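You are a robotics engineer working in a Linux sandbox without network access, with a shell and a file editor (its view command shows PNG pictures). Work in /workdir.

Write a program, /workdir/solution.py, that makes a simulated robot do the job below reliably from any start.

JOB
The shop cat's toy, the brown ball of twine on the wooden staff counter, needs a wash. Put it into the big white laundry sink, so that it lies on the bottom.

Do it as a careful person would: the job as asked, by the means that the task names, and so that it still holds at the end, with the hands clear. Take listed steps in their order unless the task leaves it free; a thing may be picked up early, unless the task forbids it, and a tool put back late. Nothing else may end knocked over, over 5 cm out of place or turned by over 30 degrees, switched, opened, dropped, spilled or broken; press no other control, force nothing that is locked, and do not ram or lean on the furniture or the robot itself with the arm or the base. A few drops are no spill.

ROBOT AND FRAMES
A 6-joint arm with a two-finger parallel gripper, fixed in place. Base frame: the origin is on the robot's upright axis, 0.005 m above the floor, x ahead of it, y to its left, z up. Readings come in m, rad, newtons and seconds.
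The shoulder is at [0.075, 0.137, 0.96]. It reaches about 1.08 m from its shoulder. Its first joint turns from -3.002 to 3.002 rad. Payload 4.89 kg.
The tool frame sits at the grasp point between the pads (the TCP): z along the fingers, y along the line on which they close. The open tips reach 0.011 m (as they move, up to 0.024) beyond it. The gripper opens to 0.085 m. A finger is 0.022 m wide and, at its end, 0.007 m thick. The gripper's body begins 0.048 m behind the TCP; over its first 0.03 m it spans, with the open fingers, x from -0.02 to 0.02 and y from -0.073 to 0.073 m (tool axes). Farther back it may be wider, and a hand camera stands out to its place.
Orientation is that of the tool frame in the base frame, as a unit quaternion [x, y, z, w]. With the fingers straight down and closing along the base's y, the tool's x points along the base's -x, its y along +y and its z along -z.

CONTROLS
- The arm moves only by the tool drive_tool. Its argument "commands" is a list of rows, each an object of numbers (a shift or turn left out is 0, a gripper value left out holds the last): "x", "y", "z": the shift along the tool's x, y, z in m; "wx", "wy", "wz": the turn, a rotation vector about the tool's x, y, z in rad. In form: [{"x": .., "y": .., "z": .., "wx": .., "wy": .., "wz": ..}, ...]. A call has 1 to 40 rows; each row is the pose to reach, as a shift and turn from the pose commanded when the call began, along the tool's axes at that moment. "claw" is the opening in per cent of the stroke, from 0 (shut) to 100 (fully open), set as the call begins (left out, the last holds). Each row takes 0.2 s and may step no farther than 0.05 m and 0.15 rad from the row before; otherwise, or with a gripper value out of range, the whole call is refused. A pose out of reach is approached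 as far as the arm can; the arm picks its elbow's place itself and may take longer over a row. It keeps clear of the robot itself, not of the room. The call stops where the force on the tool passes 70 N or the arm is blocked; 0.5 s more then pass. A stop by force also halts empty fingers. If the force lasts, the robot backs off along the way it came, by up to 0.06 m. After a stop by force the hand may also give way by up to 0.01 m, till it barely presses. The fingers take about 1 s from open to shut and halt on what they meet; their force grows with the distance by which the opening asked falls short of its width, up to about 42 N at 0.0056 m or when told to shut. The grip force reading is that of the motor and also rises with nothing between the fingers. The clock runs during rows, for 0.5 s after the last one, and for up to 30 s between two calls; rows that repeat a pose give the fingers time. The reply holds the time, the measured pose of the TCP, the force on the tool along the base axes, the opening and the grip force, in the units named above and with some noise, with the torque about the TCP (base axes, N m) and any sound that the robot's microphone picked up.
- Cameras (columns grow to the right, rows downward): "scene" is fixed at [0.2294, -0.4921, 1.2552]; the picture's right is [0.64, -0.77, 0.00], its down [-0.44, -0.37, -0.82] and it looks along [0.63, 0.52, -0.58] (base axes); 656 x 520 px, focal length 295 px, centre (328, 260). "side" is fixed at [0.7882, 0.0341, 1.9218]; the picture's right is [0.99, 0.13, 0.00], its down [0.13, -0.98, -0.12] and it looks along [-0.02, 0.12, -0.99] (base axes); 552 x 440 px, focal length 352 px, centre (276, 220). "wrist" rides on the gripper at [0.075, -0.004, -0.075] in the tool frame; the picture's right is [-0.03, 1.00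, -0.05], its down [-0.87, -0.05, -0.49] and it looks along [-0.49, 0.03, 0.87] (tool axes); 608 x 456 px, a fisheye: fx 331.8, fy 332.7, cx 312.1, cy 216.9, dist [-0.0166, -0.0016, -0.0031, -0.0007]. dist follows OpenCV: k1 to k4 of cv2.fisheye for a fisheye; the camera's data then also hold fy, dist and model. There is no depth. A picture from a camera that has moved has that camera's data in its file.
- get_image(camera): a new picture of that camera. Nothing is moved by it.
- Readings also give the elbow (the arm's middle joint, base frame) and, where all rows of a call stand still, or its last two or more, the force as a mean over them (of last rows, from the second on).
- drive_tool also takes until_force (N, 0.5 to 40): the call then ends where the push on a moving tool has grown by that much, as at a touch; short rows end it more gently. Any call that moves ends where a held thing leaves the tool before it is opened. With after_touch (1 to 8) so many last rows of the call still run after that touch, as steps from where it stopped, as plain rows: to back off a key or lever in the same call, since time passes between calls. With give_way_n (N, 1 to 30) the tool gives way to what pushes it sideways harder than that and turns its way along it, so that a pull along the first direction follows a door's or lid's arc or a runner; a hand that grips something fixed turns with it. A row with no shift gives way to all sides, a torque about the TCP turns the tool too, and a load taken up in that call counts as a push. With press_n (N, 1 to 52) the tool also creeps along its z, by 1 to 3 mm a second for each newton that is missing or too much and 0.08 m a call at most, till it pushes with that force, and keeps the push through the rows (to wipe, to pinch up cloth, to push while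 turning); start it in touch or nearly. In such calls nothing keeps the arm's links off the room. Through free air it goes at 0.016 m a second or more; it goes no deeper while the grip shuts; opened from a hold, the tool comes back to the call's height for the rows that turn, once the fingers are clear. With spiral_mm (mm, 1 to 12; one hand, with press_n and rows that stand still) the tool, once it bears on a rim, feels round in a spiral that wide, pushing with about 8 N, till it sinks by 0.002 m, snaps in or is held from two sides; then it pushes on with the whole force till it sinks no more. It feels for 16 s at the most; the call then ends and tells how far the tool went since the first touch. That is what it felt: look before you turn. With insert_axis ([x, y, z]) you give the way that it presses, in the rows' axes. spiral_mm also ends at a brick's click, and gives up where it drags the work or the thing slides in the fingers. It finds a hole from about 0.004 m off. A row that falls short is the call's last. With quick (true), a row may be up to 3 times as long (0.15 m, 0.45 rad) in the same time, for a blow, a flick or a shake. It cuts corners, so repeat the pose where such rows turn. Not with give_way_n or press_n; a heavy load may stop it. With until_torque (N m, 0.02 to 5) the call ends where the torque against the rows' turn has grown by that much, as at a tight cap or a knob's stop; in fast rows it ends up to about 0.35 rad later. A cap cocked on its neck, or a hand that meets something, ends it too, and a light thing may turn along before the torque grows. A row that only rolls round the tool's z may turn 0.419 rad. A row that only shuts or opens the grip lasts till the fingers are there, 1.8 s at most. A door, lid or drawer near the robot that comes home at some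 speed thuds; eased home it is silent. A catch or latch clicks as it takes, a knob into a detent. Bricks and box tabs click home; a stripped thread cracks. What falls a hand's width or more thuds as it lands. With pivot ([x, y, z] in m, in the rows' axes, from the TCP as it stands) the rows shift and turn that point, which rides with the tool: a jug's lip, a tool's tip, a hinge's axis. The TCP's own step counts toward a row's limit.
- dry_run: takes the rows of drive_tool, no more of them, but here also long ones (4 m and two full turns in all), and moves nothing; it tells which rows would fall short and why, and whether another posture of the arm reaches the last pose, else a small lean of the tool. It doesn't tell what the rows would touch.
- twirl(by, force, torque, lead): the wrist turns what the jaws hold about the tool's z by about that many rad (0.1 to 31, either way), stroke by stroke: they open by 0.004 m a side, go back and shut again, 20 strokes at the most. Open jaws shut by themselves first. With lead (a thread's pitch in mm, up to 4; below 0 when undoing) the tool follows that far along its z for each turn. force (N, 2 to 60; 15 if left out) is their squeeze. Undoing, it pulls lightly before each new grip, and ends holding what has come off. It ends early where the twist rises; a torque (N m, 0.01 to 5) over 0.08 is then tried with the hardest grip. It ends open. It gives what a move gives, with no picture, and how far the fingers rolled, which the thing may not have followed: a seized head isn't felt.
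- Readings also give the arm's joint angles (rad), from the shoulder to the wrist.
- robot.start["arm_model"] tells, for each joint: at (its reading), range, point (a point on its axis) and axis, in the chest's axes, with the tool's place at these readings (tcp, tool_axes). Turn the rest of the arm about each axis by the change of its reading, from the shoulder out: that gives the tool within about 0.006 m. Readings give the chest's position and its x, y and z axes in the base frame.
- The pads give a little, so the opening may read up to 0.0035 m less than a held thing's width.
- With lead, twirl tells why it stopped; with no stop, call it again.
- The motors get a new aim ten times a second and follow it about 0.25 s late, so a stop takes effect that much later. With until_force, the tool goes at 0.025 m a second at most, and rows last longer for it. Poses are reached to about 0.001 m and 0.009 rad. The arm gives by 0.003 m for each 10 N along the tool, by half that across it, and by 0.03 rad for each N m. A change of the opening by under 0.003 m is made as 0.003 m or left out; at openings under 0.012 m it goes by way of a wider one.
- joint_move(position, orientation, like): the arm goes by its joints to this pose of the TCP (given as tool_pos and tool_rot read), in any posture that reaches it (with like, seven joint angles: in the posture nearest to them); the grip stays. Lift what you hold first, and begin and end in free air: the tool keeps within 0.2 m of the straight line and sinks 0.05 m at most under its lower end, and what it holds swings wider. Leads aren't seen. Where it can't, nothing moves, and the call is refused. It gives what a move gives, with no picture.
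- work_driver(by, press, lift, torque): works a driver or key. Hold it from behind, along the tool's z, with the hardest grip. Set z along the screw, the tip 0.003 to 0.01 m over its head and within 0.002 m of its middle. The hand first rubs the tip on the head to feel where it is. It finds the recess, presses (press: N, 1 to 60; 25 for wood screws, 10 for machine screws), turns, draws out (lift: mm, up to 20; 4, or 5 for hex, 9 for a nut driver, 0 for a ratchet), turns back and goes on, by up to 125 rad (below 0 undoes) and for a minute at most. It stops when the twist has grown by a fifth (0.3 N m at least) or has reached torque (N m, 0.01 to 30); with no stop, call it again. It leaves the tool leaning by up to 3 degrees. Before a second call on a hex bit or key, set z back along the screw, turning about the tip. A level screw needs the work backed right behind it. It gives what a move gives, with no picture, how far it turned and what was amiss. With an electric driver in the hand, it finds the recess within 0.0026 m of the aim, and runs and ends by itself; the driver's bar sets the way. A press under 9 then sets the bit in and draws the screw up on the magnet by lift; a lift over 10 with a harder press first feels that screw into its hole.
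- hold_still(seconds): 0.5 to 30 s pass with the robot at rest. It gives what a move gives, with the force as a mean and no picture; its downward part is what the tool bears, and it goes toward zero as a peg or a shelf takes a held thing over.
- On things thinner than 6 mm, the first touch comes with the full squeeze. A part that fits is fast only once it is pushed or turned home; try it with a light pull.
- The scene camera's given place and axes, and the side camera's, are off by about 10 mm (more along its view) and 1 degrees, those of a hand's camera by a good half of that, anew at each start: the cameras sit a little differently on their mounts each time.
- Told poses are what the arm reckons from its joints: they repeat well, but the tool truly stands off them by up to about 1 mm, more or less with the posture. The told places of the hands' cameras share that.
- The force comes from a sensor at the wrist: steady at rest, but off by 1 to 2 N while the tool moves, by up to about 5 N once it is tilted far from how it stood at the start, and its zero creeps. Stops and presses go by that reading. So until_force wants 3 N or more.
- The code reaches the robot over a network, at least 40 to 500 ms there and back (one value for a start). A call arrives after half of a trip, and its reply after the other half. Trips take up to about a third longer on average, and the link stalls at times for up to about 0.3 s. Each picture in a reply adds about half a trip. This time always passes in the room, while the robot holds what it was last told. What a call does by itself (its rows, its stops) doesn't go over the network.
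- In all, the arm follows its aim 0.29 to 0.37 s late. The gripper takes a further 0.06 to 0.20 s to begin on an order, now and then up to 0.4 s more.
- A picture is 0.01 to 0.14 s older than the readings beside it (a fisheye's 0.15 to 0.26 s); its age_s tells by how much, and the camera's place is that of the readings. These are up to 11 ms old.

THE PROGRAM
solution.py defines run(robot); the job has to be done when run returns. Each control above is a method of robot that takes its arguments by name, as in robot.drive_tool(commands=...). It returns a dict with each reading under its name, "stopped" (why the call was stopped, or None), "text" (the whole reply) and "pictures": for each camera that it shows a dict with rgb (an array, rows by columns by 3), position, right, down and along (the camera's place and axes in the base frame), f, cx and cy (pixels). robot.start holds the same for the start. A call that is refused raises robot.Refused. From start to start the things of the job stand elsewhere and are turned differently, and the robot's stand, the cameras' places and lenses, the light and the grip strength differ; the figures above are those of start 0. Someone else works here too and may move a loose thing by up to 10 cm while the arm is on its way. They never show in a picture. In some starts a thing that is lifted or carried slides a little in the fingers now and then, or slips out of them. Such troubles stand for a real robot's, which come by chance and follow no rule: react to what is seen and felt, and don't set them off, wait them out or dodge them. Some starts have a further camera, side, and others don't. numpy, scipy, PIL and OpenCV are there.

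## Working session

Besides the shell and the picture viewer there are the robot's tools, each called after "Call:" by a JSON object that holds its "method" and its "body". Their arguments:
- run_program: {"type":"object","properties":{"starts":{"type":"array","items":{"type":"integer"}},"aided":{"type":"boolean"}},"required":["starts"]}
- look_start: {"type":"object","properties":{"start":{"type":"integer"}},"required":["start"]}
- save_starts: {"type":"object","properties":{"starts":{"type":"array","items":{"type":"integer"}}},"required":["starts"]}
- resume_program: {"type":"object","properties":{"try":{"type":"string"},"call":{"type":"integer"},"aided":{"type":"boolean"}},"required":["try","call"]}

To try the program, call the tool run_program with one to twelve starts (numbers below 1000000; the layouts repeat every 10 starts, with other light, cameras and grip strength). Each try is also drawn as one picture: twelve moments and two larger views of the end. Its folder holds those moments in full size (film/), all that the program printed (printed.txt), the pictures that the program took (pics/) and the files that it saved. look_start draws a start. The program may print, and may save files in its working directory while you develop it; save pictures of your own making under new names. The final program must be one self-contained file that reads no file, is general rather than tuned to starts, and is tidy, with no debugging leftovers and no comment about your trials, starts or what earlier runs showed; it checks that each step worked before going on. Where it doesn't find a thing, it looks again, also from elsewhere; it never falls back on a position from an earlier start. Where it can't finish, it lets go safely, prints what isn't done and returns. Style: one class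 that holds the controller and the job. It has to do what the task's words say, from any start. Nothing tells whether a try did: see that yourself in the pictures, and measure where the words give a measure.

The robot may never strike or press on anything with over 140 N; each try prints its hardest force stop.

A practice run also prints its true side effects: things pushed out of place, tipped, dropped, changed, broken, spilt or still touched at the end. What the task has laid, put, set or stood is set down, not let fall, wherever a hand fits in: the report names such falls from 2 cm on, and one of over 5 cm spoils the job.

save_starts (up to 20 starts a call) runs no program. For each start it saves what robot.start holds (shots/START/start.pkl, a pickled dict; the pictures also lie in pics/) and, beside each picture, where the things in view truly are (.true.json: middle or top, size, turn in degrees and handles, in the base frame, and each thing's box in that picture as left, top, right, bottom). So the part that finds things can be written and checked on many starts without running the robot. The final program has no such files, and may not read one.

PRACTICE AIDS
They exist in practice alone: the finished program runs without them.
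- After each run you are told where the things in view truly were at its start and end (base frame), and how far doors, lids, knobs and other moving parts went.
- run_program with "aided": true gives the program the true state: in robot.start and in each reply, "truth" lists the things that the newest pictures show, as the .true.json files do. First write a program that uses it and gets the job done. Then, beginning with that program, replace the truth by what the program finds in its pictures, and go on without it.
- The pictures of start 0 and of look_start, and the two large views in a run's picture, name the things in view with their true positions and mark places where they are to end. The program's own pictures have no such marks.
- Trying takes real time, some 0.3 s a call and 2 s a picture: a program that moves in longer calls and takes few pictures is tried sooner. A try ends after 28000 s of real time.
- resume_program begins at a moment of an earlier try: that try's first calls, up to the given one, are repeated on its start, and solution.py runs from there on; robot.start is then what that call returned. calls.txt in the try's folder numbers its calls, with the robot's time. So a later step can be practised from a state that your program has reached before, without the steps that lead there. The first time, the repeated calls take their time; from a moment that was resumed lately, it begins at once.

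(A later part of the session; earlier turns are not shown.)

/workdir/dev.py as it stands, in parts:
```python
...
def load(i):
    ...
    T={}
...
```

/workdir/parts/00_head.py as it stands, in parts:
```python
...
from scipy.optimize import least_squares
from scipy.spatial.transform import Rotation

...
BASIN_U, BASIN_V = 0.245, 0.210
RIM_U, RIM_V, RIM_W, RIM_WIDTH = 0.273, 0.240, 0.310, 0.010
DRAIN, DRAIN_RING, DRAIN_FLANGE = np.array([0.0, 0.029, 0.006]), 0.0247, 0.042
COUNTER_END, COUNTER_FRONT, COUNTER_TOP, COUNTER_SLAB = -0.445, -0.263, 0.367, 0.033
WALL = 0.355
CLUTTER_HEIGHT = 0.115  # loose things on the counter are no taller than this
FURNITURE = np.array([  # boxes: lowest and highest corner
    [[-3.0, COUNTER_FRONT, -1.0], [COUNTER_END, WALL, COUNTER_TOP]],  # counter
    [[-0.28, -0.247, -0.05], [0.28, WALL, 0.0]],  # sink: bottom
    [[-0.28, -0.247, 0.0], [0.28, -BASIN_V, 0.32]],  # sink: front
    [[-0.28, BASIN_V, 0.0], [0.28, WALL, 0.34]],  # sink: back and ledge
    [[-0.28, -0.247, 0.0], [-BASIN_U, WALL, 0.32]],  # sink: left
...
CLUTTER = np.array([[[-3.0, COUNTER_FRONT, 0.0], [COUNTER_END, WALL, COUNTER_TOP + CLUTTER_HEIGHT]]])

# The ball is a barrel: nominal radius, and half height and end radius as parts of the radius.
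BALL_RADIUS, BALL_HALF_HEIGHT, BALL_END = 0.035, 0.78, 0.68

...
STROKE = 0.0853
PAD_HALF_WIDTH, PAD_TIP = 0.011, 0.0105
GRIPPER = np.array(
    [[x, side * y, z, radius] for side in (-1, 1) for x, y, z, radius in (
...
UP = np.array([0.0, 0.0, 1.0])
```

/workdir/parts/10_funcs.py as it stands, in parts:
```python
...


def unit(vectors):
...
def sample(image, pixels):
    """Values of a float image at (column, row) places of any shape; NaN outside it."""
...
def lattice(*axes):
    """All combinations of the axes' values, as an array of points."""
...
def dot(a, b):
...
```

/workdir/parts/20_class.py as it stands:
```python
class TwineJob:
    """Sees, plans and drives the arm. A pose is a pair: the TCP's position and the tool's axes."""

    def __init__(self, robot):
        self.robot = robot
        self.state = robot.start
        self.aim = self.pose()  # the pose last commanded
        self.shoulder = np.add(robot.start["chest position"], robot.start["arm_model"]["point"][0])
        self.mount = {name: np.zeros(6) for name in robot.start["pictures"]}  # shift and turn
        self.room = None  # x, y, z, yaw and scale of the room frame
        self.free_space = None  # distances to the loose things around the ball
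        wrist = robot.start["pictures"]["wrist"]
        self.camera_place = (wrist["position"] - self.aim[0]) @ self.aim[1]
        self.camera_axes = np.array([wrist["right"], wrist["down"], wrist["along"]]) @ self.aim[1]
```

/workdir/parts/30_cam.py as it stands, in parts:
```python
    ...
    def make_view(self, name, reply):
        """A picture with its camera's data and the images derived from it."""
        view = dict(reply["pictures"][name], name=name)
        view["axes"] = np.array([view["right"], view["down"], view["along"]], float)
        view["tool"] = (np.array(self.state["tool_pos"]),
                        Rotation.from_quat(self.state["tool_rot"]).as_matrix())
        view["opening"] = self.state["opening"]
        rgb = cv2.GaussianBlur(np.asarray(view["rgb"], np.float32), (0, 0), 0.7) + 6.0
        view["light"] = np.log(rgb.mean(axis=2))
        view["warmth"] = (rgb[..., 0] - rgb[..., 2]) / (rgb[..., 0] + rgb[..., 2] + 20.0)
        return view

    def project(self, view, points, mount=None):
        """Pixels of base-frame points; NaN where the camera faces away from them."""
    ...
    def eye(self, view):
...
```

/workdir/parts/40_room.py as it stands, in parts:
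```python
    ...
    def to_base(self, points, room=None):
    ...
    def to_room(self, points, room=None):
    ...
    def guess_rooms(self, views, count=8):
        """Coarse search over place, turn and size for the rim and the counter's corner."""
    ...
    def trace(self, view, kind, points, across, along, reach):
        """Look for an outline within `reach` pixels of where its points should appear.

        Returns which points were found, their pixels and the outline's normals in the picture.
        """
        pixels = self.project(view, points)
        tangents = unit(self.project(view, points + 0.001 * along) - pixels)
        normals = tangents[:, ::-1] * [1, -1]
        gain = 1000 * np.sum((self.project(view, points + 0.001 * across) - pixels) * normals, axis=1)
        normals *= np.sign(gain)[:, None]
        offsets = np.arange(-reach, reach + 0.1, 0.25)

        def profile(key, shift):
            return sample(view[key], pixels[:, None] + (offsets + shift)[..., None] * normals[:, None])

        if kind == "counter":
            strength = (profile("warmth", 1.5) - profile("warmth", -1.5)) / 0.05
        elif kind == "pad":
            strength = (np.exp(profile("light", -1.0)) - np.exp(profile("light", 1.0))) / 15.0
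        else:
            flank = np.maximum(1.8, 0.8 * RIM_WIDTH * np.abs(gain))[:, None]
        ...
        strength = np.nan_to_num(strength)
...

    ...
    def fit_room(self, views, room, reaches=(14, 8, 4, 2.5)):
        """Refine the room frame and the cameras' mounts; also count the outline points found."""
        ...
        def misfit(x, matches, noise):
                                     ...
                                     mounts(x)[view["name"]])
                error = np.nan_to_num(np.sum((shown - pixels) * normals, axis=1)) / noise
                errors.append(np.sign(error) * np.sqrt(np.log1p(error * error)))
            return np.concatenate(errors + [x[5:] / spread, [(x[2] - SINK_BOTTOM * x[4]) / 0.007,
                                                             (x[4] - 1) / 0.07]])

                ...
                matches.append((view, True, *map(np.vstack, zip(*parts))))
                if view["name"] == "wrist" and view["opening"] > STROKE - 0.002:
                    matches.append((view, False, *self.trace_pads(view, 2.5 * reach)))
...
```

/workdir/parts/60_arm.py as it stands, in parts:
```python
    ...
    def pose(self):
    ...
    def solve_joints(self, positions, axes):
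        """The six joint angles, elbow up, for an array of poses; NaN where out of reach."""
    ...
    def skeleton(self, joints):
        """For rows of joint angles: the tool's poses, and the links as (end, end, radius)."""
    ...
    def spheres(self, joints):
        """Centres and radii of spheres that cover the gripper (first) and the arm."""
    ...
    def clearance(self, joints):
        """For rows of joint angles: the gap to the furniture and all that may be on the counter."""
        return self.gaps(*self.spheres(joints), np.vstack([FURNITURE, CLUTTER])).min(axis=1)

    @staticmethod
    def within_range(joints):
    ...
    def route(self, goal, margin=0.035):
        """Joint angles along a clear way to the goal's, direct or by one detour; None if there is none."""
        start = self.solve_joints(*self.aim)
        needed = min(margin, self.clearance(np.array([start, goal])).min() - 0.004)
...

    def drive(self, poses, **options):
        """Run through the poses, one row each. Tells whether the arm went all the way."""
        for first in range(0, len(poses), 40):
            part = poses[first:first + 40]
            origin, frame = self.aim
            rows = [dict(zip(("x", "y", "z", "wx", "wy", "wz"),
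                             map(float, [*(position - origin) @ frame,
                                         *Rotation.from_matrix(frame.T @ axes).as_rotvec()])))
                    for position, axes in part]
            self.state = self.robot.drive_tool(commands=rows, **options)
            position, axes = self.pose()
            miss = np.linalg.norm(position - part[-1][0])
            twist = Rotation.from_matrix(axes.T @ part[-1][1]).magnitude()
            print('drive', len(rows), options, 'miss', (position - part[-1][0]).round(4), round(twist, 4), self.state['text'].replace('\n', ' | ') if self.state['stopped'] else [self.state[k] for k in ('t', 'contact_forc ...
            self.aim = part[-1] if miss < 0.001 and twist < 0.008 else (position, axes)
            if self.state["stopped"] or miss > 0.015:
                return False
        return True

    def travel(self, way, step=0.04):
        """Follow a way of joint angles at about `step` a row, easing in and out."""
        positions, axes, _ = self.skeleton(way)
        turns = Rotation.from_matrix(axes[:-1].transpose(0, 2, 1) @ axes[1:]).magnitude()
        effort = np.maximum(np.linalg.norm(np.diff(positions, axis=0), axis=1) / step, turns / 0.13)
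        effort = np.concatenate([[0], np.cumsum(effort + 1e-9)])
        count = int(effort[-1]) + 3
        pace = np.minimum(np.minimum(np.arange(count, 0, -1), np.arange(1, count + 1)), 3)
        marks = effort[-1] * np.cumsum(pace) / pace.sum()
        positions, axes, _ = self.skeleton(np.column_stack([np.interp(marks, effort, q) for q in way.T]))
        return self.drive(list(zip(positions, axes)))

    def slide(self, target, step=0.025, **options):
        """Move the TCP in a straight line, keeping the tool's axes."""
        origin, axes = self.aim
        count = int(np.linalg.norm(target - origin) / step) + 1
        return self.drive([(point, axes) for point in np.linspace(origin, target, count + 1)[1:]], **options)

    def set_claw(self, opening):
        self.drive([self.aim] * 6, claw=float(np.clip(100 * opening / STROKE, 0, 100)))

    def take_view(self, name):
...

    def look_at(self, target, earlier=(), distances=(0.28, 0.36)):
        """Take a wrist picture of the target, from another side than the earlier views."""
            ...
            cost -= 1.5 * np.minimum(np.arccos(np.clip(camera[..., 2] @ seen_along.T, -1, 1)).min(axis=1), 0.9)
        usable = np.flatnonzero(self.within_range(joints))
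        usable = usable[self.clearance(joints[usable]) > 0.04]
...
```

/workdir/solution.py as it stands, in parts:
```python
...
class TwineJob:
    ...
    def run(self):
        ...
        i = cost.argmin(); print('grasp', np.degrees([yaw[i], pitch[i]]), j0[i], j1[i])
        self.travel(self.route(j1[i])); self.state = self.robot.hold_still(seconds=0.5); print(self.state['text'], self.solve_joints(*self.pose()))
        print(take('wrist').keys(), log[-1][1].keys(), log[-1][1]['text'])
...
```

View /workdir/v/m.png

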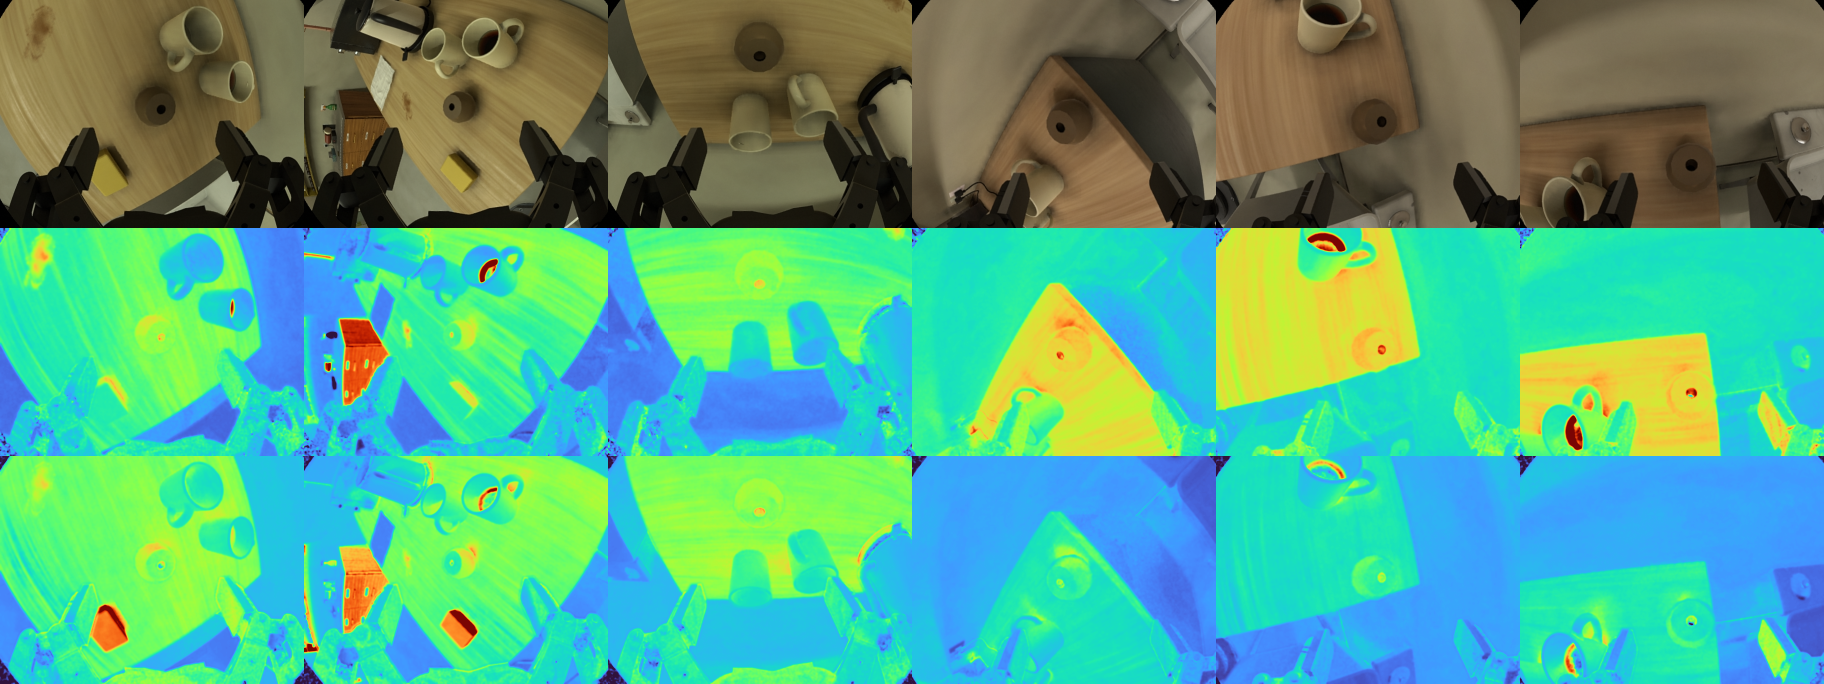

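```bash
cd /workdir; python3 - <<'E'
import re
def sub(f,a,b):
    s=open(f).read();assert a in s,(f,a);open(f,'w').write(s.replace(a,b))
f='parts/00_head.py'
sub(f,'''    [[-0.28, -0.247, -0.05], [0.28, WALL, 0.0]],  # sink: bottom
''','')
sub(f,'''    [[-3.0, COUNTER_FRONT, -1.0]''','''    [[-0.28, -0.247, -0.05], [0.28, WALL, 0.0]],  # sink: bottom
    [[-3.0, COUNTER_FRONT, -1.0]''')
sub(f,"CLUTTER_HEIGHT = 0.115  # loose things on the counter are no taller than this","CLUTTER_HEIGHT, SPONGE_HEIGHT = 0.110, 0.035  # upper bounds for the loose things on the counter")
sub(f,'''# The ball is a barrel: nominal radius, and half height and end radius as parts of the radius.
BALL_RADIUS, BALL_HALF_HEIGHT, BALL_END = 0.035, 0.78, 0.68''','''# The ball is a barrel with a dark hole along its axis: its nominal radius and, as parts of the
# radius, its half height and the radii of its flat ends and of the hole.
BALL_RADIUS, BALL_HALF_HEIGHT, BALL_END, BALL_HOLE = 0.035, 0.78, 0.68, 0.2''')
s=open(f).read();i=s.index('GRIPPER = ');j=s.index('UP = ')
s=s[:i]+'''FINGERTIPS = np.array([[x, side * y, z, radius] for side in (-1, 1) for x, y, z, radius in (
    (-0.006, 0.046, 0.008, 0.006), (0.006, 0.046, 0.008, 0.006), (-0.005, 0.048, -0.004, 0.007),
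    (0.005, 0.048, -0.004, 0.007), (0.0, 0.048, -0.018, 0.011), (0.0, 0.052, -0.034, 0.015))])
KNUCKLES = np.array([[0.0, side * y, z, radius] for side in (-1, 1) for y, z, radius in (
    (0.056, -0.050, 0.019), (0.036, -0.060, 0.019), (0.052, -0.072, 0.022), (0.040, -0.095, 0.026))])
PALM = np.array([[0.0, 0.0, -0.080, 0.032], [0.0, 0.0, -0.110, 0.042]])
CAMERA = np.array([[0.052, 0.0, -0.105, 0.020], [0.085, 0.0, -0.088, 0.034]])
GRIPPER = np.vstack([FINGERTIPS, KNUCKLES, PALM, CAMERA])

HOVER = 0.175  # height of the TCP over the counter at which a held ball clears the loose things
STANDOFF = 0.06  # distance from the ball's middle at which the last picture before a grasp is taken
ATTEMPTS = 10
'''+s[j:]
open(f,'w').write(s)

f='parts/20_class.py'
open(f,'w').write('''class TwineJob:
    """Sees, plans and drives the arm.

    A pose is a pair: the TCP's position and the tool's axes. A ball is an array: its middle,
    radius, half height, and the bearing and the lean of its axis. A step that fails raises
    RuntimeError, and the job is taken up again with a fresh look.
    """

    def __init__(self, robot):
        self.robot = robot
        self.state = robot.start
        self.shoulder = np.add(robot.start["chest position"], robot.start["arm_model"]["point"][0])
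        self.mount = {name: np.zeros(6) for name in robot.start["pictures"]}  # shift and turn
        self.room = None  # x, y, z, yaw and scale of the room frame
        self.wood = None  # the counter's colour in the wrist camera
        self.held = None  # the ball in the fingers, as it lay, and the pose it was taken at
        self.way_out = []  # TCP positions that lead from a tight place back to free air
        wrist = robot.start["pictures"]["wrist"]
        position, axes = self.pose()
        self.camera_place = (wrist["position"] - position) @ axes
        self.camera_axes = np.array([wrist["right"], wrist["down"], wrist["along"]]) @ axes

''')

f='parts/30_cam.py'
sub(f,'''        view["tool"] = (np.array(self.state["tool_pos"]),
                        Rotation.from_quat(self.state["tool_rot"]).as_matrix())
        view["opening"] = self.state["opening"]
''','''        view["tool"] = self.pose()
''')
sub(f,'''        return view

''','''        if name == "wrist":
            red, green, blue = cv2.split(np.log(cv2.GaussianBlur(rgb, (0, 0), 0.9) + 8.0))
            view["colour"] = np.dstack([green, red - green, green - blue])
            position, axes = view["tool"]
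            hand = GRIPPER[:-len(CAMERA)]
            view["colour"][self.cover(view, position + hand[:, :3] @ axes.T, hand[:, 3] + 0.003)] = np.nan
            view["colour"][ndimage.minimum_filter(ndimage.maximum_filter(rgb.max(axis=2), 9), 25) < 7] = np.nan
        return view

    def take_view(self, name="wrist"):
        self.state = self.robot.hold_still(seconds=0.5)  # a picture lags behind the readings
        return self.make_view(name, self.robot.get_image(camera=name))

''')
open(f,'a').write('''    def facing_rings(self, view, centres, count):
        """Unit vectors all round the line of sight to each centre."""
        sight = unit(centres - self.eye(view))[..., None, :]
        first = unit(np.cross(sight, view["down"]))
        angles = np.linspace(0, 2 * np.pi, count, endpoint=False)[:, None]
        return np.cos(angles) * first + np.sin(angles) * np.cross(sight, first)

    def cover(self, view, centres, radii):
        """Mask of the pixels that these spheres cover."""
        mask = np.zeros(view["light"].shape, np.uint8)
        rings = centres[:, None] + np.reshape(radii, (-1, 1, 1)) * self.facing_rings(view, centres, 16)
        for ring in self.project(view, rings):
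            ring = ring[np.isfinite(ring[:, 0])]
            if len(ring) > 2:
                cv2.fillPoly(mask, [np.round(ring).astype(np.int32)], 1)
        return mask > 0

''')

f='parts/40_room.py'
sub(f,''' and view["opening"] > STROKE - 0.002''','')
sub(f,'''        elif kind == "pad":''','''        elif kind == "ball":
            fall = profile("colour", -1.25) - profile("colour", 1.25)
            strength = np.maximum(fall[..., 0], -fall[..., 1] - fall[..., 2]) / 0.04
        elif kind == "hole":
            strength = (profile("colour", -1.25) - profile("colour", 1.25))[..., 0] / 0.2
        elif kind == "pad":''')
open(f,'a').write('''    def find_room(self):
        """Find the sink and the counter, looking round if need be, and measure them from close by."""
        views = [self.make_view(name, self.robot.start) for name in self.mount]
        for pan in (None, 0.0, -0.9, 0.9):
            if pan is not None:
                folded = [pan, -0.25, 1.4, 1.15, np.pi / 2, 0.0]
                self.travel(np.linspace(self.solve_joints(*self.pose()), folded, 100))
                views = [view for view in views if view["name"] == "wrist"]
                views += [self.take_view(name) for name in self.mount]
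            fits = [self.fit_room(views, guess) for guess in self.guess_rooms(views)]
            self.room, _, counts = max(fits, key=lambda fit: sum(map(np.sum, fit[2].values())))
            if np.mean(counts["rim"] > 0) < 0.7 or np.mean(counts["counter"] > 0) < 0.5:
                continue
            closer = [self.look_at(self.to_base([-0.1, 0.0, 0.2]), distances=(0.55, 0.62)),
                      self.look_over_counter()]
            self.room, mount, _ = self.fit_room(views + closer, self.room, (14, 8, 8, 4, 2.5, 2))
            _, _, counts = self.fit_room(closer, self.room)
            if all(np.mean(count > 0) > 0.7 for count in counts.values()):
                self.mount = mount
                return closer[-1]
        raise RuntimeError("the sink and the counter were not found")

''')

f='parts/60_arm.py'
s=open(f).read()
s=s.replace('self.solve_joints(*self.aim)','self.solve_joints(*self.pose())')
i=s.index('    def drive(');j=s.index('    def look_at(')
s=s[:i]+'''    def drive(self, poses, **options):
        """Run through the poses, one row each. Tells whether the arm went all the way."""
        for first in range(0, len(poses), 40):
            part = poses[first:first + 40]
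            origin, frame = self.pose()
            steps = [[*(position - origin) @ frame, *Rotation.from_matrix(frame.T @ axes).as_rotvec()]
                     for position, axes in part]
            rows = [dict(zip(("x", "y", "z", "wx", "wy", "wz"), map(float, step))) for step in steps]
            self.state = self.robot.drive_tool(commands=rows, **options)
            if self.state["stopped"] or np.linalg.norm(self.pose()[0] - part[-1][0]) > 0.015:
                return False
        return True

    def travel(self, way, step=0.04):
        """Follow a way of joint angles at about `step` a row, easing in and out."""
        positions, axes, _ = self.skeleton(way)
        turns = Rotation.from_matrix(axes[:-1].transpose(0, 2, 1) @ axes[1:]).magnitude()
        effort = np.maximum(np.linalg.norm(np.diff(positions, axis=0), axis=1) / step, turns / 0.13)
        effort = np.concatenate([[0], np.cumsum(effort + 1e-9)])
        count = int(effort[-1]) + 3
        pace = np.minimum(np.minimum(np.arange(count, 0, -1), np.arange(1, count + 1)), 3)
        marks = effort[-1] * np.cumsum(pace) / pace.sum()
        positions, axes, _ = self.skeleton(np.column_stack([np.interp(marks, effort, q) for q in way.T]))
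        if not self.drive(list(zip(positions, axes))):
            raise RuntimeError(f"a move ended early ({self.state['stopped']})")

    def slide(self, target, step=0.025, **options):
        """Move the TCP in a straight line, keeping the tool's axes. Tells whether it got there."""
        origin, axes = self.pose()
        count = int(np.linalg.norm(target - origin) / step) + 1
        return self.drive([(point, axes) for point in np.linspace(origin, target, count + 1)[1:]], **options)

    def go_to_best(self, joints, cost):
        """Travel to the cheapest of these postures that has a clear way; gives its index."""
        for index in np.argsort(cost)[:30]:
            way = self.route(joints[index]) if np.isfinite(cost[index]) else None
            if way is not None:
                self.travel(way)
                return index
        raise RuntimeError("the arm has no clear way to where it is needed")

    def back_out(self):
        """Leave a tight place by the way planned for it."""
        while self.way_out:
            if not self.slide(self.way_out[0]):
                raise RuntimeError(f"a move ended early ({self.state['stopped']})")
            self.way_out.pop(0)

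    def set_claw(self, percent):
        self.state = self.robot.drive_tool(commands=[{"z": 0.0}] * 7, claw=percent)

'''+s[j:]
i=s.index('        usable = np.flatnonzero')
s=s[:i]+'''        usable = self.within_range(joints)
        usable[usable] = self.clearance(joints[usable]) > 0.04
        self.go_to_best(joints[usable], cost[usable])
        return self.take_view()

    def look_over_counter(self, earlier=(), along=0.17):
        return self.look_at(self.to_base([COUNTER_END - along, 0.02, COUNTER_TOP]), earlier, (0.42, 0.48))

'''
s=s.replace('''        return self.gaps(*self.spheres(joints), np.vstack([FURNITURE, CLUTTER])).min(axis=1)
''','''        boxes = np.vstack([FURNITURE, CLUTTER])
        gap = self.gaps(*self.spheres(joints), boxes).min(axis=1)
        if self.held:
            gap = np.minimum(gap, self.gaps(self.skeleton(joints)[0], self.held[0][3], boxes))
        return gap
''')
open(f,'w').write(s)
E
cat > parts/50_ball.py <<'E'
    # ------------------------------------------------- the ball and its neighbours

    @staticmethod
    def on_counter(points):
        return (points[..., 0] < COUNTER_END) & (points[..., 1] > COUNTER_FRONT) & (points[..., 1] < WALL)

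    def in_sink(self, point):
        u, v, w = self.to_room(point)
        return abs(u) < RIM_U and abs(v) < RIM_V and w < RIM_W

    def tint(self, view):
        """Lightness, redness and yellowness of each pixel, measured against the counter's wood."""
        if "tint" not in view:
            top = lattice(COUNTER_END - np.arange(0.02, 0.45, 0.01),
                          np.arange(COUNTER_FRONT + 0.02, WALL - 0.02, 0.01), [COUNTER_TOP])
            colours = sample(view["colour"], self.project(view, self.to_base(top.reshape(-1, 3))))
            colours = colours[np.isfinite(colours[:, 0])]
            if self.wood is not None:
                colours = colours[np.all(np.abs(colours - self.wood) < [0.6, 0.07, 0.14], axis=1)]
            if len(colours) > 300 or self.wood is None:
                self.wood = np.median(colours, axis=0)
            view["tint"] = view["colour"] - self.wood
        return view["tint"]

    @staticmethod
    def brown(tint):
        """Whether a tint has the hue that wood and twine share."""
        light, red, yellow = np.moveaxis(tint, -1, 0)
        return (light > -1.4) & (red < 0.1) & (yellow - red < 0.14) & (red + 0.5 * yellow > -0.1)

    def ball_outlines(self, view, ball):
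        """Points, inward directions and tangents of the ball's silhouette and of its hole."""
        centre, (radius, half, bearing, lean) = ball[:3], ball[3:]
        frame = Rotation.from_euler("ZY", [bearing, lean]).as_matrix()
        axis, sight = frame[:, 2], centre - self.eye(view)
        levels = np.linspace(-1, 1, 21)
        girths = radius * (1 - (1 - BALL_END) * levels ** 2)
        ring = self.facing_rings(view, centre, 36)
        outward = unit(ring - radius * sight / (sight @ sight))
        radial = outward - np.outer(outward @ axis, axis)
        level = (np.outer(outward @ axis, half * levels)
                 + np.outer(np.linalg.norm(radial, axis=1), girths)).argmax(axis=1)
        points = centre + np.outer(half * levels[level], axis) + girths[level, None] * unit(radial)
        angles = np.linspace(0, 2 * np.pi, 16, endpoint=False)
        spokes = np.column_stack([np.cos(angles), np.sin(angles)]) @ frame[:, :2].T
        hole = centre - np.sign(sight @ axis) * half * axis + BALL_HOLE * radius * spokes
        return {"ball": (points, -outward, np.cross(unit(sight), ring)),
                "hole": (hole, -spokes, np.cross(axis, spokes))}

    def fit_ball(self, views, ball):
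        """Fit the ball to its outlines; also gives the shares of silhouette and hole that were seen."""
        ground = self.to_base([0, 0, 0 if self.in_sink(ball[:3]) else COUNTER_TOP])[2]
        lean = ball[6]

        def misfit(x, matches, bearing):
            errors = [[(x[2] - x[3 if lean else 4] - ground) / 0.002, (x[3] - BALL_RADIUS * self.room[4]) / 0.002,
                       (x[4] / x[3] - BALL_HALF_HEIGHT) / 0.03, x[5] - bearing]]
            for view, noise, traces in matches:
                outlines = self.ball_outlines(view, np.append(x, lean))
                for kind, (found, pixels, normals) in traces.items():
                    error = np.nan_to_num(dot(self.project(view, outlines[kind][0][found]) - pixels, normals))
                    errors.append(0.5 * soften(error / noise))
            return np.concatenate(errors)

        for part in (0.3, 0.2, 0.1, 0.06):
            matches = []
            for view in views:
                reach = max(2.0, part * ball[3] * view["f"] / np.linalg.norm(ball[:3] - self.eye(view)))
                matches.append((view, reach / 3, {kind: self.trace(view, kind, *outline, reach)
                                                  for kind, outline in self.ball_outlines(view, ball).items()}))
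            fit = least_squares(misfit, ball[:6], args=(matches, ball[5]), x_scale=[0.01] * 5 + [1], max_nfev=6)
            ball = np.append(fit.x, lean)
        return ball, *(np.mean([traces[kind][0] for _, _, traces in matches]) for kind in ("ball", "hole"))

    def spot_ball(self, view):
        """The ball on the counter or in the sink, upright or on its side, or None if it isn't seen."""
        radius, tint = BALL_RADIUS * self.room[4], self.tint(view)
        places = self.to_base(np.vstack([
            lattice(np.arange(-1.2, COUNTER_END, 0.006), np.arange(COUNTER_FRONT, WALL - 0.02, 0.006),
                    [COUNTER_TOP]).reshape(-1, 3),
            lattice(np.arange(-BASIN_U, BASIN_U, 0.006), np.arange(-BASIN_V, BASIN_V, 0.006),
                    [0.0]).reshape(-1, 3)]))
        half = BALL_HALF_HEIGHT * radius
        centres = places + half * UP
        ring = radius * self.facing_rings(view, centres, 16)
        core, inner, outer = (sample(tint, self.project(view, centres[:, None] + part * ring))
                              for part in (0.4, 0.75, 1.2))
        twine_core, twine_inner = (self.brown(t) & (t[..., 0] < -0.1) for t in (core, inner))
        contrast = np.maximum(outer[..., 0] - inner[..., 0], (inner - outer)[..., 1:].sum(axis=-1))
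        seen = np.maximum(np.isfinite(contrast).sum(axis=1), 12)
        score = np.nansum(twine_inner * np.clip(contrast / 0.25, 0, 1), axis=1) / seen
        hole = sample(tint, self.project(view, centres + half * UP))[:, 0]
        around = sample(tint, self.project(view, centres[:, None] + half * UP + 0.4 * ring))
        score += 0.5 * np.mean(self.brown(around) * np.nan_to_num(np.clip(around[..., 0] - hole[:, None], 0, 1)), axis=1)
        score *= twine_core.mean(axis=1)
        best, best_support = None, 0.0
        for _ in range(3):
            index = score.argmax()
            if score[index] < 0.35:
                break
            place = places[index]
            top = score[index]  # DEV
            score[np.linalg.norm(places - place, axis=1) < 1.5 * radius] = 0
            fits = [self.fit_ball([view], np.array([*place + half * UP, radius, half, 0, 0]))]
            if fits[0][1] + fits[0][2] < 1.5:
                fits += [self.fit_ball([view], np.array([*place + radius * UP, radius, half, bearing, np.pi / 2]))
                         for bearing in np.arange(6) * np.pi / 6]
            for ball, outline, hole in fits:
                if abs(ball[3] / radius - 1) < 0.2 and outline > 0.75 - 0.35 * hole and outline + 0.5 * hole > best_support:
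                    best, best_support = ball, outline + 0.5 * hole
            self.note('  cand', round(top, 2), self.to_room(place), [(round(f[1], 2), round(f[2], 2)) for f in fits])  # DEV
        return best

    def survey(self, view, expected=None):
        """Find the ball, and measure it in wrist views from three sides that agree on its place."""
        sink = self.to_base([0.0, 0.0, 0.1])
        looks = [self.look_over_counter, lambda seen: self.look_at(sink, seen, (0.5, 0.6)),
                 self.look_over_counter, lambda seen: self.look_over_counter(seen, along=0.4),
                 lambda seen: self.look_at(sink, seen, (0.5, 0.6)), self.look_over_counter]
        if expected is not None:
            looks.insert(0, lambda seen: self.look_at(expected, seen))
        missed, views, ball = [], [], None
        for _ in range(16):
            found = self.spot_ball(view) if view else None
            if found is not None:
                if ball is not None and np.linalg.norm(found[:3] - ball[:3]) > 0.015:
                    views = []
                views, ball = views + [view], found
                if self.in_sink(ball[:3]) and len(views) == 2 or len(views) == 3:
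                    return self.fit_ball(views, ball)[0], views
                view = (self.look_at(ball[:3], (), (0.5, 0.58, 0.66)) if self.in_sink(ball[:3])
                        else self.look_at(ball[:3], views + missed))
            elif looks:
                missed += [view] if view else []
                view = looks.pop(0)(missed)
            else:
                break
        return None, []

    def loose_things(self, view):
        """Label the pixels: 0 bare wood or twine, 1 the yellow sponge, 2 anything else, NaN unseen."""
        tint = cv2.GaussianBlur(self.tint(view), (0, 0), 1.0)
        wood = ndimage.binary_opening(self.brown(tint), iterations=3)
        sponge = ndimage.binary_opening(tint[..., 2] - tint[..., 1] > 0.14, iterations=3)
        labels = np.where(ndimage.binary_dilation(sponge, iterations=2), 1, np.where(wood, 0, 2))
        return np.where(np.isnan(tint[..., 0]), np.nan, labels).astype(np.float32)

    def map_neighbours(self, ball, views, cell=0.005):
        """Points of the things round the ball: what no view sees through down to the bare wood."""
        span = np.arange(-0.25, 0.25, cell)
        u, v, _ = self.to_room(ball[:3])
        grid = lattice(u + span, v + span, COUNTER_TOP + np.arange(cell, CLUTTER_HEIGHT, cell))
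        points = self.to_base(grid)
        level = np.where(grid[..., 2] < COUNTER_TOP + SPONGE_HEIGHT, 0.5, 1.5)
        free = np.linalg.norm((points - ball[:3])[..., :2], axis=-1) < ball[3] + cell
        filled = np.zeros_like(free)
        for view in views:
            labels = self.loose_things(view)
            labels[self.cover(view, ball[None, :3], ball[3])] = np.nan
            labels = sample(labels, self.project(view, points))
            free |= labels < level
            filled |= labels >= level
        filled &= ~free
        feet = ndimage.binary_opening(filled[..., 2] & self.on_counter(grid[..., 2, :]), iterations=2)
        overhang = ndimage.distance_transform_edt(~feet) * cell < 0.04  # room for a mug's handle
        return points[filled & overhang[..., None] & feet.any()]

    def unexplained_area(self, ball, neighbours, view, cell=0.005):
        """How much of the counter near the ball this view shows hidden by things not in the map."""
        offsets = lattice(*[np.arange(-0.12, 0.12, cell)] * 2, [0.0])[:, :, 0]
        grid = offsets + [*self.to_room(ball[:3])[:2], COUNTER_TOP]
        labels = self.loose_things(view)
        known = np.vstack([neighbours[::5], ball[:3]])
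        labels[self.cover(view, known, [0.015] * (len(known) - 1) + [1.25 * ball[3]])] = 0
        hidden = (sample(labels, self.project(view, self.to_base(grid))) > 0.5) & self.on_counter(grid)
        return ndimage.binary_opening(hidden, iterations=2).sum() * cell ** 2

E
cat >> parts/10_funcs.py <<'E'
def soften(errors):
    """Residuals whose squares grow only slowly for outliers."""
    return np.sign(errors) * np.sqrt(np.log1p(errors * errors))


E
python3 - <<'E'
def sub(f,a,b):
    s=open(f).read();assert a in s,(f,a);open(f,'w').write(s.replace(a,b))
sub('/workdir/parts/40_room.py','''                error = np.nan_to_num(np.sum((shown - pixels) * normals, axis=1)) / noise
                errors.append(np.sign(error) * np.sqrt(np.log1p(error * error)))
''','''                errors.append(soften(np.nan_to_num(dot(shown - pixels, normals)) / noise))
''')
sub('/workdir/parts/00_head.py','from scipy.spatial.transform','from scipy.spatial import cKDTree\nfrom scipy.spatial.transform')
E
cat > parts/80_job.py <<'E'
    # ---------------------------------------------------------------------- job

    def grasp_options(self, ball, neighbours):
        """Grasps across the ball's girth: the hand's way down, its posture on top, and a cost."""
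        yaw, pitch, bank, rise = lattice(np.radians(np.arange(0, 360, 10)), np.radians(np.arange(-70, 71, 5)),
                                         np.radians([0, -12, 12]), [0.0, 0.007]).reshape(-1, 4).T
        axes = Rotation.from_euler("ZXY", np.column_stack([yaw, bank, np.pi + pitch])).as_matrix()
        grasp = ball[:3] + rise[:, None] * UP
        near = grasp - STANDOFF * axes[..., 2]
        hover = near * [1, 1, 0] + (self.to_base([0, 0, COUNTER_TOP])[2] + HOVER) * UP
        way = np.hstack([np.linspace(hover, near, 4, axis=1), np.linspace(near, grasp, 5, axis=1)[:, 1:],
                         np.linspace(grasp + 0.025 * UP, hover, 3, endpoint=False, axis=1)])
        joints = self.solve_joints(way, axes[:, None])
        usable = np.flatnonzero(self.within_range(joints).all(axis=1) & (np.ptp(joints[..., 5], axis=1) < 1))
        things = cKDTree(np.vstack([neighbours, -UP]))
        tips, body, loose = np.full((3, len(usable)), np.inf)
        for postures in joints[usable].transpose(1, 0, 2):
            centres, radii = self.spheres(postures)
            gaps = self.gaps(centres, radii, FURNITURE)
            gaps[:, len(GRIPPER):] = np.minimum(gaps, self.gaps(centres, radii, CLUTTER) + 0.06)[:, len(GRIPPER):]
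            tips = np.minimum(tips, gaps[:, :len(FINGERTIPS)].min(axis=1))
            body = np.minimum(body, gaps[:, len(FINGERTIPS):].min(axis=1))
            loose = np.minimum(loose, (things.query(centres, distance_upper_bound=0.08)[0] - radii).min(axis=1))
        cost = (np.abs(pitch) + 2 * np.abs(bank) + 40 * rise
                + 0.03 * np.abs(joints[:, 0, 5] - self.solve_joints(*self.pose())[5]))[usable]
        cost += 20 * np.maximum(0.03 - body, 0) + 25 * np.maximum(0.025 - loose, 0) + 150 * np.maximum(0.008 - loose, 0)
        cost[(tips < 0.005) | (body < 0.008) | (loose < -0.008)] = np.inf
        k = cost.argmin(); self.note('grasp', np.degrees([yaw[usable][k], pitch[usable][k], bank[usable][k]]), rise[usable][k], 'tips body loose', np.array([tips[k], body[k], loose[k]]), joints[usable][k, 7])  # DEV
        return np.stack([hover, near, grasp], axis=1)[usable], joints[usable, 0], cost

    def pick_up(self, ball, views, strict):
        """Take the ball off the counter. If `strict`, any change among its neighbours calls it off."""
        neighbours = self.map_neighbours(ball, views)
        ways, joints, cost = self.grasp_options(ball, neighbours)
        hover, near, grasp = ways[self.go_to_best(joints, cost)]
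        shift = np.zeros(3)
        for target in (near, grasp):
            view = self.take_view()
            seen, outline, hole = self.fit_ball([view], ball)
            self.note('check', seen[:3] - ball[:3], outline, hole, [self.unexplained_area(ball, neighbours, v) * 1e4 for v in views + [view]])  # DEV
            if outline + hole < 0.6 or np.linalg.norm(seen[:3] - ball[:3]) > 0.008:
                if target is grasp or self.in_view(view, ball):
                    raise RuntimeError("the ball is no longer where it was")
            else:
                views = views + [view]
                shift = self.fit_ball(views[-3:], ball)[0][:3] - ball[:3]
            if strict and max(self.unexplained_area(ball, neighbours, other) for other in views + [view]) > 0.001:
                raise RuntimeError("something beside the ball has moved")
            self.way_out = [near + shift, hover] if target is grasp else [hover]
            if not self.slide(target + shift, step=0.01, until_force=5):
                raise RuntimeError("the hand met something on its way down")
        self.set_claw(0)
        self.held = (ball, self.pose())
        self.check_grip()
        self.way_out = [grasp + shift + 0.025 * UP, hover]
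        self.back_out()
        self.check_grip()

    def in_view(self, view, ball):
        outline = self.ball_outlines(view, ball)["ball"][0]
        return np.isfinite(sample(view["colour"], self.project(view, outline))).mean() > 0.9

    def gripping(self):
        """Whether the fingers stand as far apart as the squeezed ball keeps them."""
        return self.held is not None and self.state["opening"] > self.held[0][3] and self.state["grasp_force"] > 8

    def check_grip(self):
        if not self.gripping():
            raise RuntimeError("the ball isn't in the fingers")

    def place_options(self):
        """Places on the flat of the sink's bottom: the TCP there and above, that posture, and a cost."""
        ball, (_, taken_axes) = self.held
        u, v, yaw, pitch = lattice(np.arange(-0.15, 0.16, 0.05), np.arange(-0.12, 0.13, 0.03),
                                   np.radians(np.arange(0, 360, 20)),
                                   np.radians(np.arange(-40, 51, 10))).reshape(-1, 4).T
        axes = Rotation.from_euler("ZY", np.column_stack([yaw, np.pi + pitch])).as_matrix()
        tilt = np.arccos(np.clip(axes[:, 2] @ taken_axes[2], -1, 1))
        down = self.to_base(np.column_stack([u, v, 0 * u])) + (ball[4] - 0.005) * UP
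        above = down + (RIM_W * self.room[4] + 0.08) * UP
        joints = self.solve_joints(np.linspace(above, down, 8, axis=1), axes[:, None])
        usable = np.flatnonzero(self.within_range(joints).all(axis=1) & (tilt < 1.0)
                                & (np.hypot(u - DRAIN[0], v - DRAIN[1]) > DRAIN_FLANGE + 1.1 * BALL_RADIUS))
        gap = np.min([self.gaps(*self.spheres(postures), FURNITURE[1:]).min(axis=1)
                      for postures in joints[usable].transpose(1, 0, 2)], axis=0)
        bottom = self.gaps(*self.spheres(joints[usable, -1]), FURNITURE[:1])[:, len(FINGERTIPS):].min(axis=1)
        cost = (tilt + 3 * np.maximum(tilt - 0.35, 0) + np.hypot(u, v)
                + 0.05 * np.abs(joints[:, 0, 5] - self.solve_joints(*self.pose())[5]))[usable]
        cost += 30 * np.maximum(0.035 - gap, 0)
        cost[(gap < 0.008) | (bottom < 0.012)] = np.inf
        k = cost.argmin(); self.note('place', u[usable][k], v[usable][k], np.degrees([pitch[usable][k], tilt[usable][k]]), 'gap', gap[k], bottom[k], joints[usable][k, -1])  # DEV
        return np.stack([above, down], axis=1)[usable], joints[usable, 0], cost

    def set_down(self, spot):
        """Lower the ball until it touches near `spot`, and let go."""
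        arrived = self.slide(spot + 0.055 * UP)
        self.check_grip()
        for _ in range(3 * arrived):
            touched = not self.slide(spot - 0.015 * UP, step=0.003, until_force=4)
            self.check_grip()
            if touched and self.pose()[0][2] - spot[2] < 0.022:
                break
        else:
            if not (arrived and touched):
                raise RuntimeError("the ball didn't come to rest where it should")
        self.note('release', self.pose()[0] - spot)  # DEV
        self.release()

    def release(self):
        self.set_claw(100)
        if self.state["opening"] < STROKE - 0.004:
            raise RuntimeError("the fingers didn't open")
        self.held = None

    def put_in_sink(self):
        spots, joints, cost = self.place_options()
        above, down = spots[self.go_to_best(joints, cost)]
        self.check_grip()
        self.way_out = [above]
        self.set_down(down)
        self.back_out()

    def put_back(self):
        """Set a ball that can't be delivered down where it was taken."""
        _, (spot, axes) = self.held
        hover = spot + (HOVER - BALL_RADIUS) * UP - STANDOFF * axes[:, 2] * [1, 1, 0]
        self.back_out()
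        self.go_to_best(self.solve_joints(hover, axes)[None], [0.0])
        self.way_out = [hover]
        self.set_down(spot)
        self.back_out()

    def run(self):
        view, expected, trouble = None, None, None
        for attempt in range(ATTEMPTS):
            try:
                if self.held and not self.gripping():
                    self.release()
                self.back_out()
                if self.wood is None:
                    view = self.find_room()
                if not self.held:
                    ball, views = self.survey(view or self.take_view(), expected)
                    view = None
                    self.note('ball', ball, ball=ball)  # DEV
                    if ball is None:
                        trouble = "the ball is neither on the counter nor in the sink"
                        break
                    if self.in_sink(ball[:3]):
                        print("Done: the ball of twine lies on the bottom of the sink.")
                        return
                    expected = ball[:3]
                    self.pick_up(ball, views, strict=attempt < ATTEMPTS // 2)
                self.put_in_sink()
                expected = None
                view = self.look_at(self.to_base([0.0, 0.0, 0.1]), (), (0.5, 0.6))
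            except (RuntimeError, self.robot.Refused) as error:
                trouble = error
                print(f"Taking it up again: {error}.")
        if self.gripping():
            self.put_back()
        print(f"Not done: the ball of twine is not in the sink; {trouble}.")


def run(robot):
    TwineJob(robot).run()
E
cat > devtail.py <<'E'


import pickle, time
np.set_printoptions(precision=4, suppress=True, linewidth=200, legacy='1.25')
class Dev(TwineJob):
    lines = []
    true = None
    def note(self, *a, ball=None):
        if ball is not None and self.true: a += ('ERR', ball[:3] - self.true['centre'], 2 * ball[3:5] - self.true['size'][1:])
        self.lines.append(' '.join(str(round(x, 4) if isinstance(x, float) else x) for x in a))
class Tap:
    def __init__(self, robot): self.r = robot; self.start = robot.start; self.Refused = robot.Refused; self.log = []
    def __getattr__(self, name):
        def call(**k):
            r = getattr(self.r, name)(**k); j = self.job
            if name == 'get_image':
                self.log.append((k['camera'], r, j.state))
                for t in r.get('truth', []):
                    if t['name'].startswith('ball'): j.true = t
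                j.note('pic', len(self.log) - 1, j.true and (j.true['centre'], j.true['tilt']))
            elif name == 'drive_tool':
                j.note('drive', len(k['commands']), {a: b for a, b in k.items() if a != 'commands'}, *[r[a] for a in ('t', 'tool_pos', 'contact_force', 'opening', 'grasp_force')], (r['stopped'] or '')[:110])
            return r
        return call
def run(robot):
    tap = Tap(robot); tap.job = job = Dev(tap); job.lines = []
    try: job.run()
    finally:
        open('notes.txt', 'w').write('\n'.join(job.lines) + '\n')
        pickle.dump((robot.start, tap.log, job.room, job.mount), open('log.pkl', 'wb'))
E
cat > build.sh <<'E'
cd /workdir
if [ "$1" = final ]; then cat parts/*.py | grep -v '# DEV$' > solution.py; else cat parts/*.py devtail.py > solution.py; fi
cat parts/*.py devtail.py > devsol.py
E
sh build.sh
cat > t_ball.py <<'E'
import sys,types,time
from dev import *
import devsol as S
def loadrun(run):
    L=pickle.load(open(run+'/log.pkl','rb'));st,log=L[:2]
    J=S.Dev(types.SimpleNamespace(start=st));J.lines=[]
    V0=[J.make_view(c,st) for c in J.mount];V=[];TT=[]
    for n,r,state in log:
        J.state=state;V.append(J.make_view(n,r));V[-1]['state']=state;TT.append({t['name']:t for t in r.get('truth',[])})
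    if len(L)>2: J.room,J.mount=L[2:]
    else:
        o,R,s=frame({t['name']:t for t in st['truth']});tr=np.r_[o,np.arctan2(R[1,0],R[0,0]),s]
        J.room,J.mount,_=J.fit_room(V0+V[:2],tr,(14,8,8,4,2.5,2));print('room err',J.room-tr,J.mount['wrist'])
    J.tint(V[1])
    return J,V,TT
if __name__=='__main__':
  for run in sys.argv[1:]:
    J,V,TT=loadrun(run)
    for k,(v,T) in enumerate(zip(V,TT)):
        if v['name']!='wrist' or v['state']['opening']<.08: continue
        J.lines=[];t=time.time();b=J.spot_ball(v);t=time.time()-t;tb=T.get('ball of twine')
        print(k,round(t,1),None if b is None else (b[:3]-tb['centre'],2*b[3:5]-tb['size'][1:],b[6]) if tb else b,*J.lines)
E
python3 t_ball.py runs/003_start0 runs/003_start3
```

```text
room err [-0.0002 -0.0013 -0.0022  0.0045  0.0019] [ 0.0021  0.0053 -0.0005  0.0046 -0.0085 -0.0036]
0 0.5 None   cand 0.55 [-0.636  0.031  0.367] [(0.44, 0.0), (0.42, 0.0), (0.39, 0.12), (0.39, 0.06), (0.36, 0.19), (0.36, 0.19), (0.42, 0.0)]
1 0.9 (array([ 0.0007, -0.0018, -0.0008]), array([0.0013, 0.0014]), 0.0)   cand 1.43 [-0.678  0.019  0.367] [(1.0, 1.0)]   cand 0.77 [-0.744  0.157  0.367] [(0.69, 0.0), (0.64, 0.0), (0.58, 0.0), (0.67, 0.0), (0.75, 0.0), (0.83, 0.0), (0.67, 0.44)]   cand 0.63 [-0.954  0.253  0.367] [(0.69, 0.0), (0.72, 0.5), (0.69, 0.0), (0.72, 0.0), (0.72, 0.0), (0.81, 0.0), (0.56, 0.5)]
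2 0.8 (array([-0.0005, -0.0002, -0.0015]), array([0.0007, 0.0002]), 0.0)   cand 1.35 [-0.672  0.025  0.367] [(1.0, 1.0)]   cand 0.62 [-0.708  0.217  0.367] [(0.42, 0.0), (0.36, 0.19), (0.42, 0.0), (0.33, 0.0), (0.47, 0.0), (0.22, 0.19), (0.28, 0.19)]   cand 0.53 [-0.72   0.049  0.367] [(0.22, 0.0), (0.19, 0.0), (0.25, 0.0), (0.22, 0.0), (0.25, 0.0), (0.28, 0.0), (0.31, 0.0)]
3 0.8 (array([-0.0013,  0.0027, -0.0015]), array([0.0009, 0.0002]), 0.0)   cand 1.29 [-0.678  0.025  0.367] [(1.0, 1.0)]   cand 0.71 [-0.63   0.211  0.367] [(0.17, 0.56), (0.33, 0.0), (0.22, 0.0), (0.17, 0.0), (0.39, 0.0), (0.39, 0.0), (0.25, 0.12)]   cand 0.64 [-0.642  0.067  0.367] [(0.22, 0.25), (0.5, 0.0), (0.61, 0.0), (0.64, 0.0), (0.64, 0.0), (0.69, 0.0), (0.58, 0.0)]
4 0.8 (array([-0.0002, -0.0003, -0.0008]), array([0.0017, 0.0013]), 0.0)   cand 1.27 [-0.672  0.019  0.367] [(1.0, 1.0)]   cand 0.88 [-0.72   0.145  0.367] [(0.78, 0.0), (0.81, 0.19), (0.81, 0.0), (0.72, 0.0), (0.61, 0.0), (0.72, 0.19), (0.72, 0.19)]   cand 0.74 [-0.9    0.187  0.367] [(0.81, 0.0), (0.64, 0.0), (0.69, 0.0), (0.64, 0.0), (0.64, 0.25), (0.69, 0.25), (0.78, 0.38)]
5 0.8 (array([ 0.0007, -0.0012, -0.0007]), array([0.0018, 0.0013]), 0.0)   cand 1.43 [-0.594  0.013  0.367] [(1.0, 1.0)]   cand 0.81 [-0.708  0.091  0.367] [(0.53, 0.0), (0.56, 0.0), (0.61, 0.0), (0.58, 0.0), (0.61, 0.0), (0.56, 0.06), (0.61, 0.0)]   cand 0.46 [-0.63   0.055  0.367] [(0.22, 0.0), (0.14, 0.0), (0.08, 0.12), (0.25, 0.0), (0.17, 0.0), (0.14, 0.0), (0.22, 0.0)]
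7 0.8 (array([ 0.0003, -0.0001, -0.0004]), array([0.0019, 0.0014]), 0.0)   cand 0.96 [-0.594  0.001  0.367] [(0.89, 1.0)]   cand 0.53 [-0.582 -0.053  0.367] [(0.0, 0.0), (0.25, 0.0), (0.28, 0.0), (0.22, 0.0), (0.25, 0.0), (0.31, 0.0), (0.31, 0.0)]   cand 0.36 [-0.54  -0.011  0.367] [(0.17, 0.06), (0.25, 0.0), (0.19, 0.0), (0.14, 0.0), (0.31, 0.0), (0.22, 0.0), (0.17, 0.0)]
12 0.1 None
13 0.1 None
14 0.1 None
room err [-0.001   0.0001 -0.004   0.0023  0.0033] [-0.0035 -0.0004 -0.0007  0.0051  0.0037  0.0057]
0 0.4 None   cand 0.58 [-0.48   0.217  0.367] [(0.58, 0.0), (0.53, 0.0), (0.53, 0.0), (0.5, 0.0), (0.42, 0.44), (0.53, 0.12), (0.53, 0.0)]
1 0.8 (array([-0.0006, -0.0003, -0.0009]), array([0.0019, 0.003 ]), 0.0)   cand 1.4 [-0.486  0.235  0.367] [(1.0, 1.0)]   cand 0.89 [-0.978  0.247  0.367] [(0.67, 0.81), (0.72, 0.12), (0.67, 0.12), (0.75, 0.0), (0.83, 0.0), (0.75, 0.56), (0.78, 0.62)]   cand 0.79 [-0.75   0.157  0.367] [(0.61, 0.06), (0.47, 0.12), (0.53, 0.0), (0.5, 0.0), (0.5, 0.5), (0.61, 0.5), (0.64, 0.5)]
2 0.8 (array([-0.0003,  0.0009, -0.001 ]), array([0.0015, 0.003 ]), 0.0)   cand 1.42 [-0.48   0.241  0.367] [(0.94, 1.0)]   cand 0.82 [-0.924  0.301  0.367] [(0.44, 0.81), (0.42, 0.0), (0.39, 0.0), (0.39, 0.0), (0.39, 0.0), (0.31, 0.0), (0.36, 0.0)]   cand 0.7 [-1.044  0.301  0.367] [(0.5, 0.69), (0.53, 0.0), (0.47, 0.0), (0.53, 0.0), (0.5, 0.88), (0.53, 0.88), (0.47, 0.0)]
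3 0.8 (array([-0.0007, -0.0003, -0.0009]), array([0.0021, 0.003 ]), 0.0)   cand 1.27 [-0.486  0.235  0.367] [(1.0, 1.0)]   cand 0.65 [-0.48   0.289  0.367] [(0.5, 0.0), (0.61, 0.0), (0.56, 0.0), (0.58, 0.0), (0.53, 0.0), (0.5, 0.0), (0.5, 0.69)]   cand 0.56 [-0.6    0.199  0.367] [(0.14, 0.44), (0.22, 0.0), (0.19, 0.0), (0.22, 0.0), (0.31, 0.0), (0.19, 0.0), (0.19, 0.0)]
4 0.4 (array([-0.0011,  0.0004, -0.0009]), array([0.0017, 0.0031]), 0.0)   cand 1.22 [-0.486  0.235  0.367] [(1.0, 1.0)]   cand 0.5 [-0.624  0.253  0.367] [(0.25, 0.0), (0.31, 0.0), (0.33, 0.0), (0.31, 0.0), (0.31, 0.0), (0.36, 0.25), (0.39, 0.19)]
5 0.7 None   cand 0.84 [-0.522  0.253  0.367] [(0.31, 0.0), (0.31, 0.0), (0.42, 0.0), (0.17, 0.0), (0.17, 0.0), (0.25, 0.0), (0.11, 0.0)]   cand 0.69 [-0.612  0.253  0.367] [(0.31, 0.0), (0.17, 0.19), (0.25, 0.0), (0.31, 0.0), (0.19, 0.0), (0.19, 0.19), (0.31, 0.19)]
7 1.1 (array([ 0.0009,  0.0015, -0.0018]), array([0.0002, 0.0017]), 0.0)   cand 1.15 [-0.534  0.223  0.367] [(0.97, 0.5), (0.67, 0.25), (1.0, 0.0), (0.86, 0.0), (0.94, 0.0), (0.97, 0.0), (1.0, 0.0)]   cand 0.6 [-0.606  0.253  0.367] [(0.19, 0.0), (0.31, 0.0), (0.28, 0.0), (0.17, 0.0), (0.14, 0.0), (0.39, 0.0), (0.17, 0.0)]   cand 0.35 [-0.654  0.223  0.367] [(0.25, 0.31), (0.22, 0.0), (0.22, 0.12), (0.19, 0.12), (0.28, 0.12), (0.28, 0.0), (0.31, 0.06)]
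12 0.1 None
13 0.1 None
14 0.1 None
```

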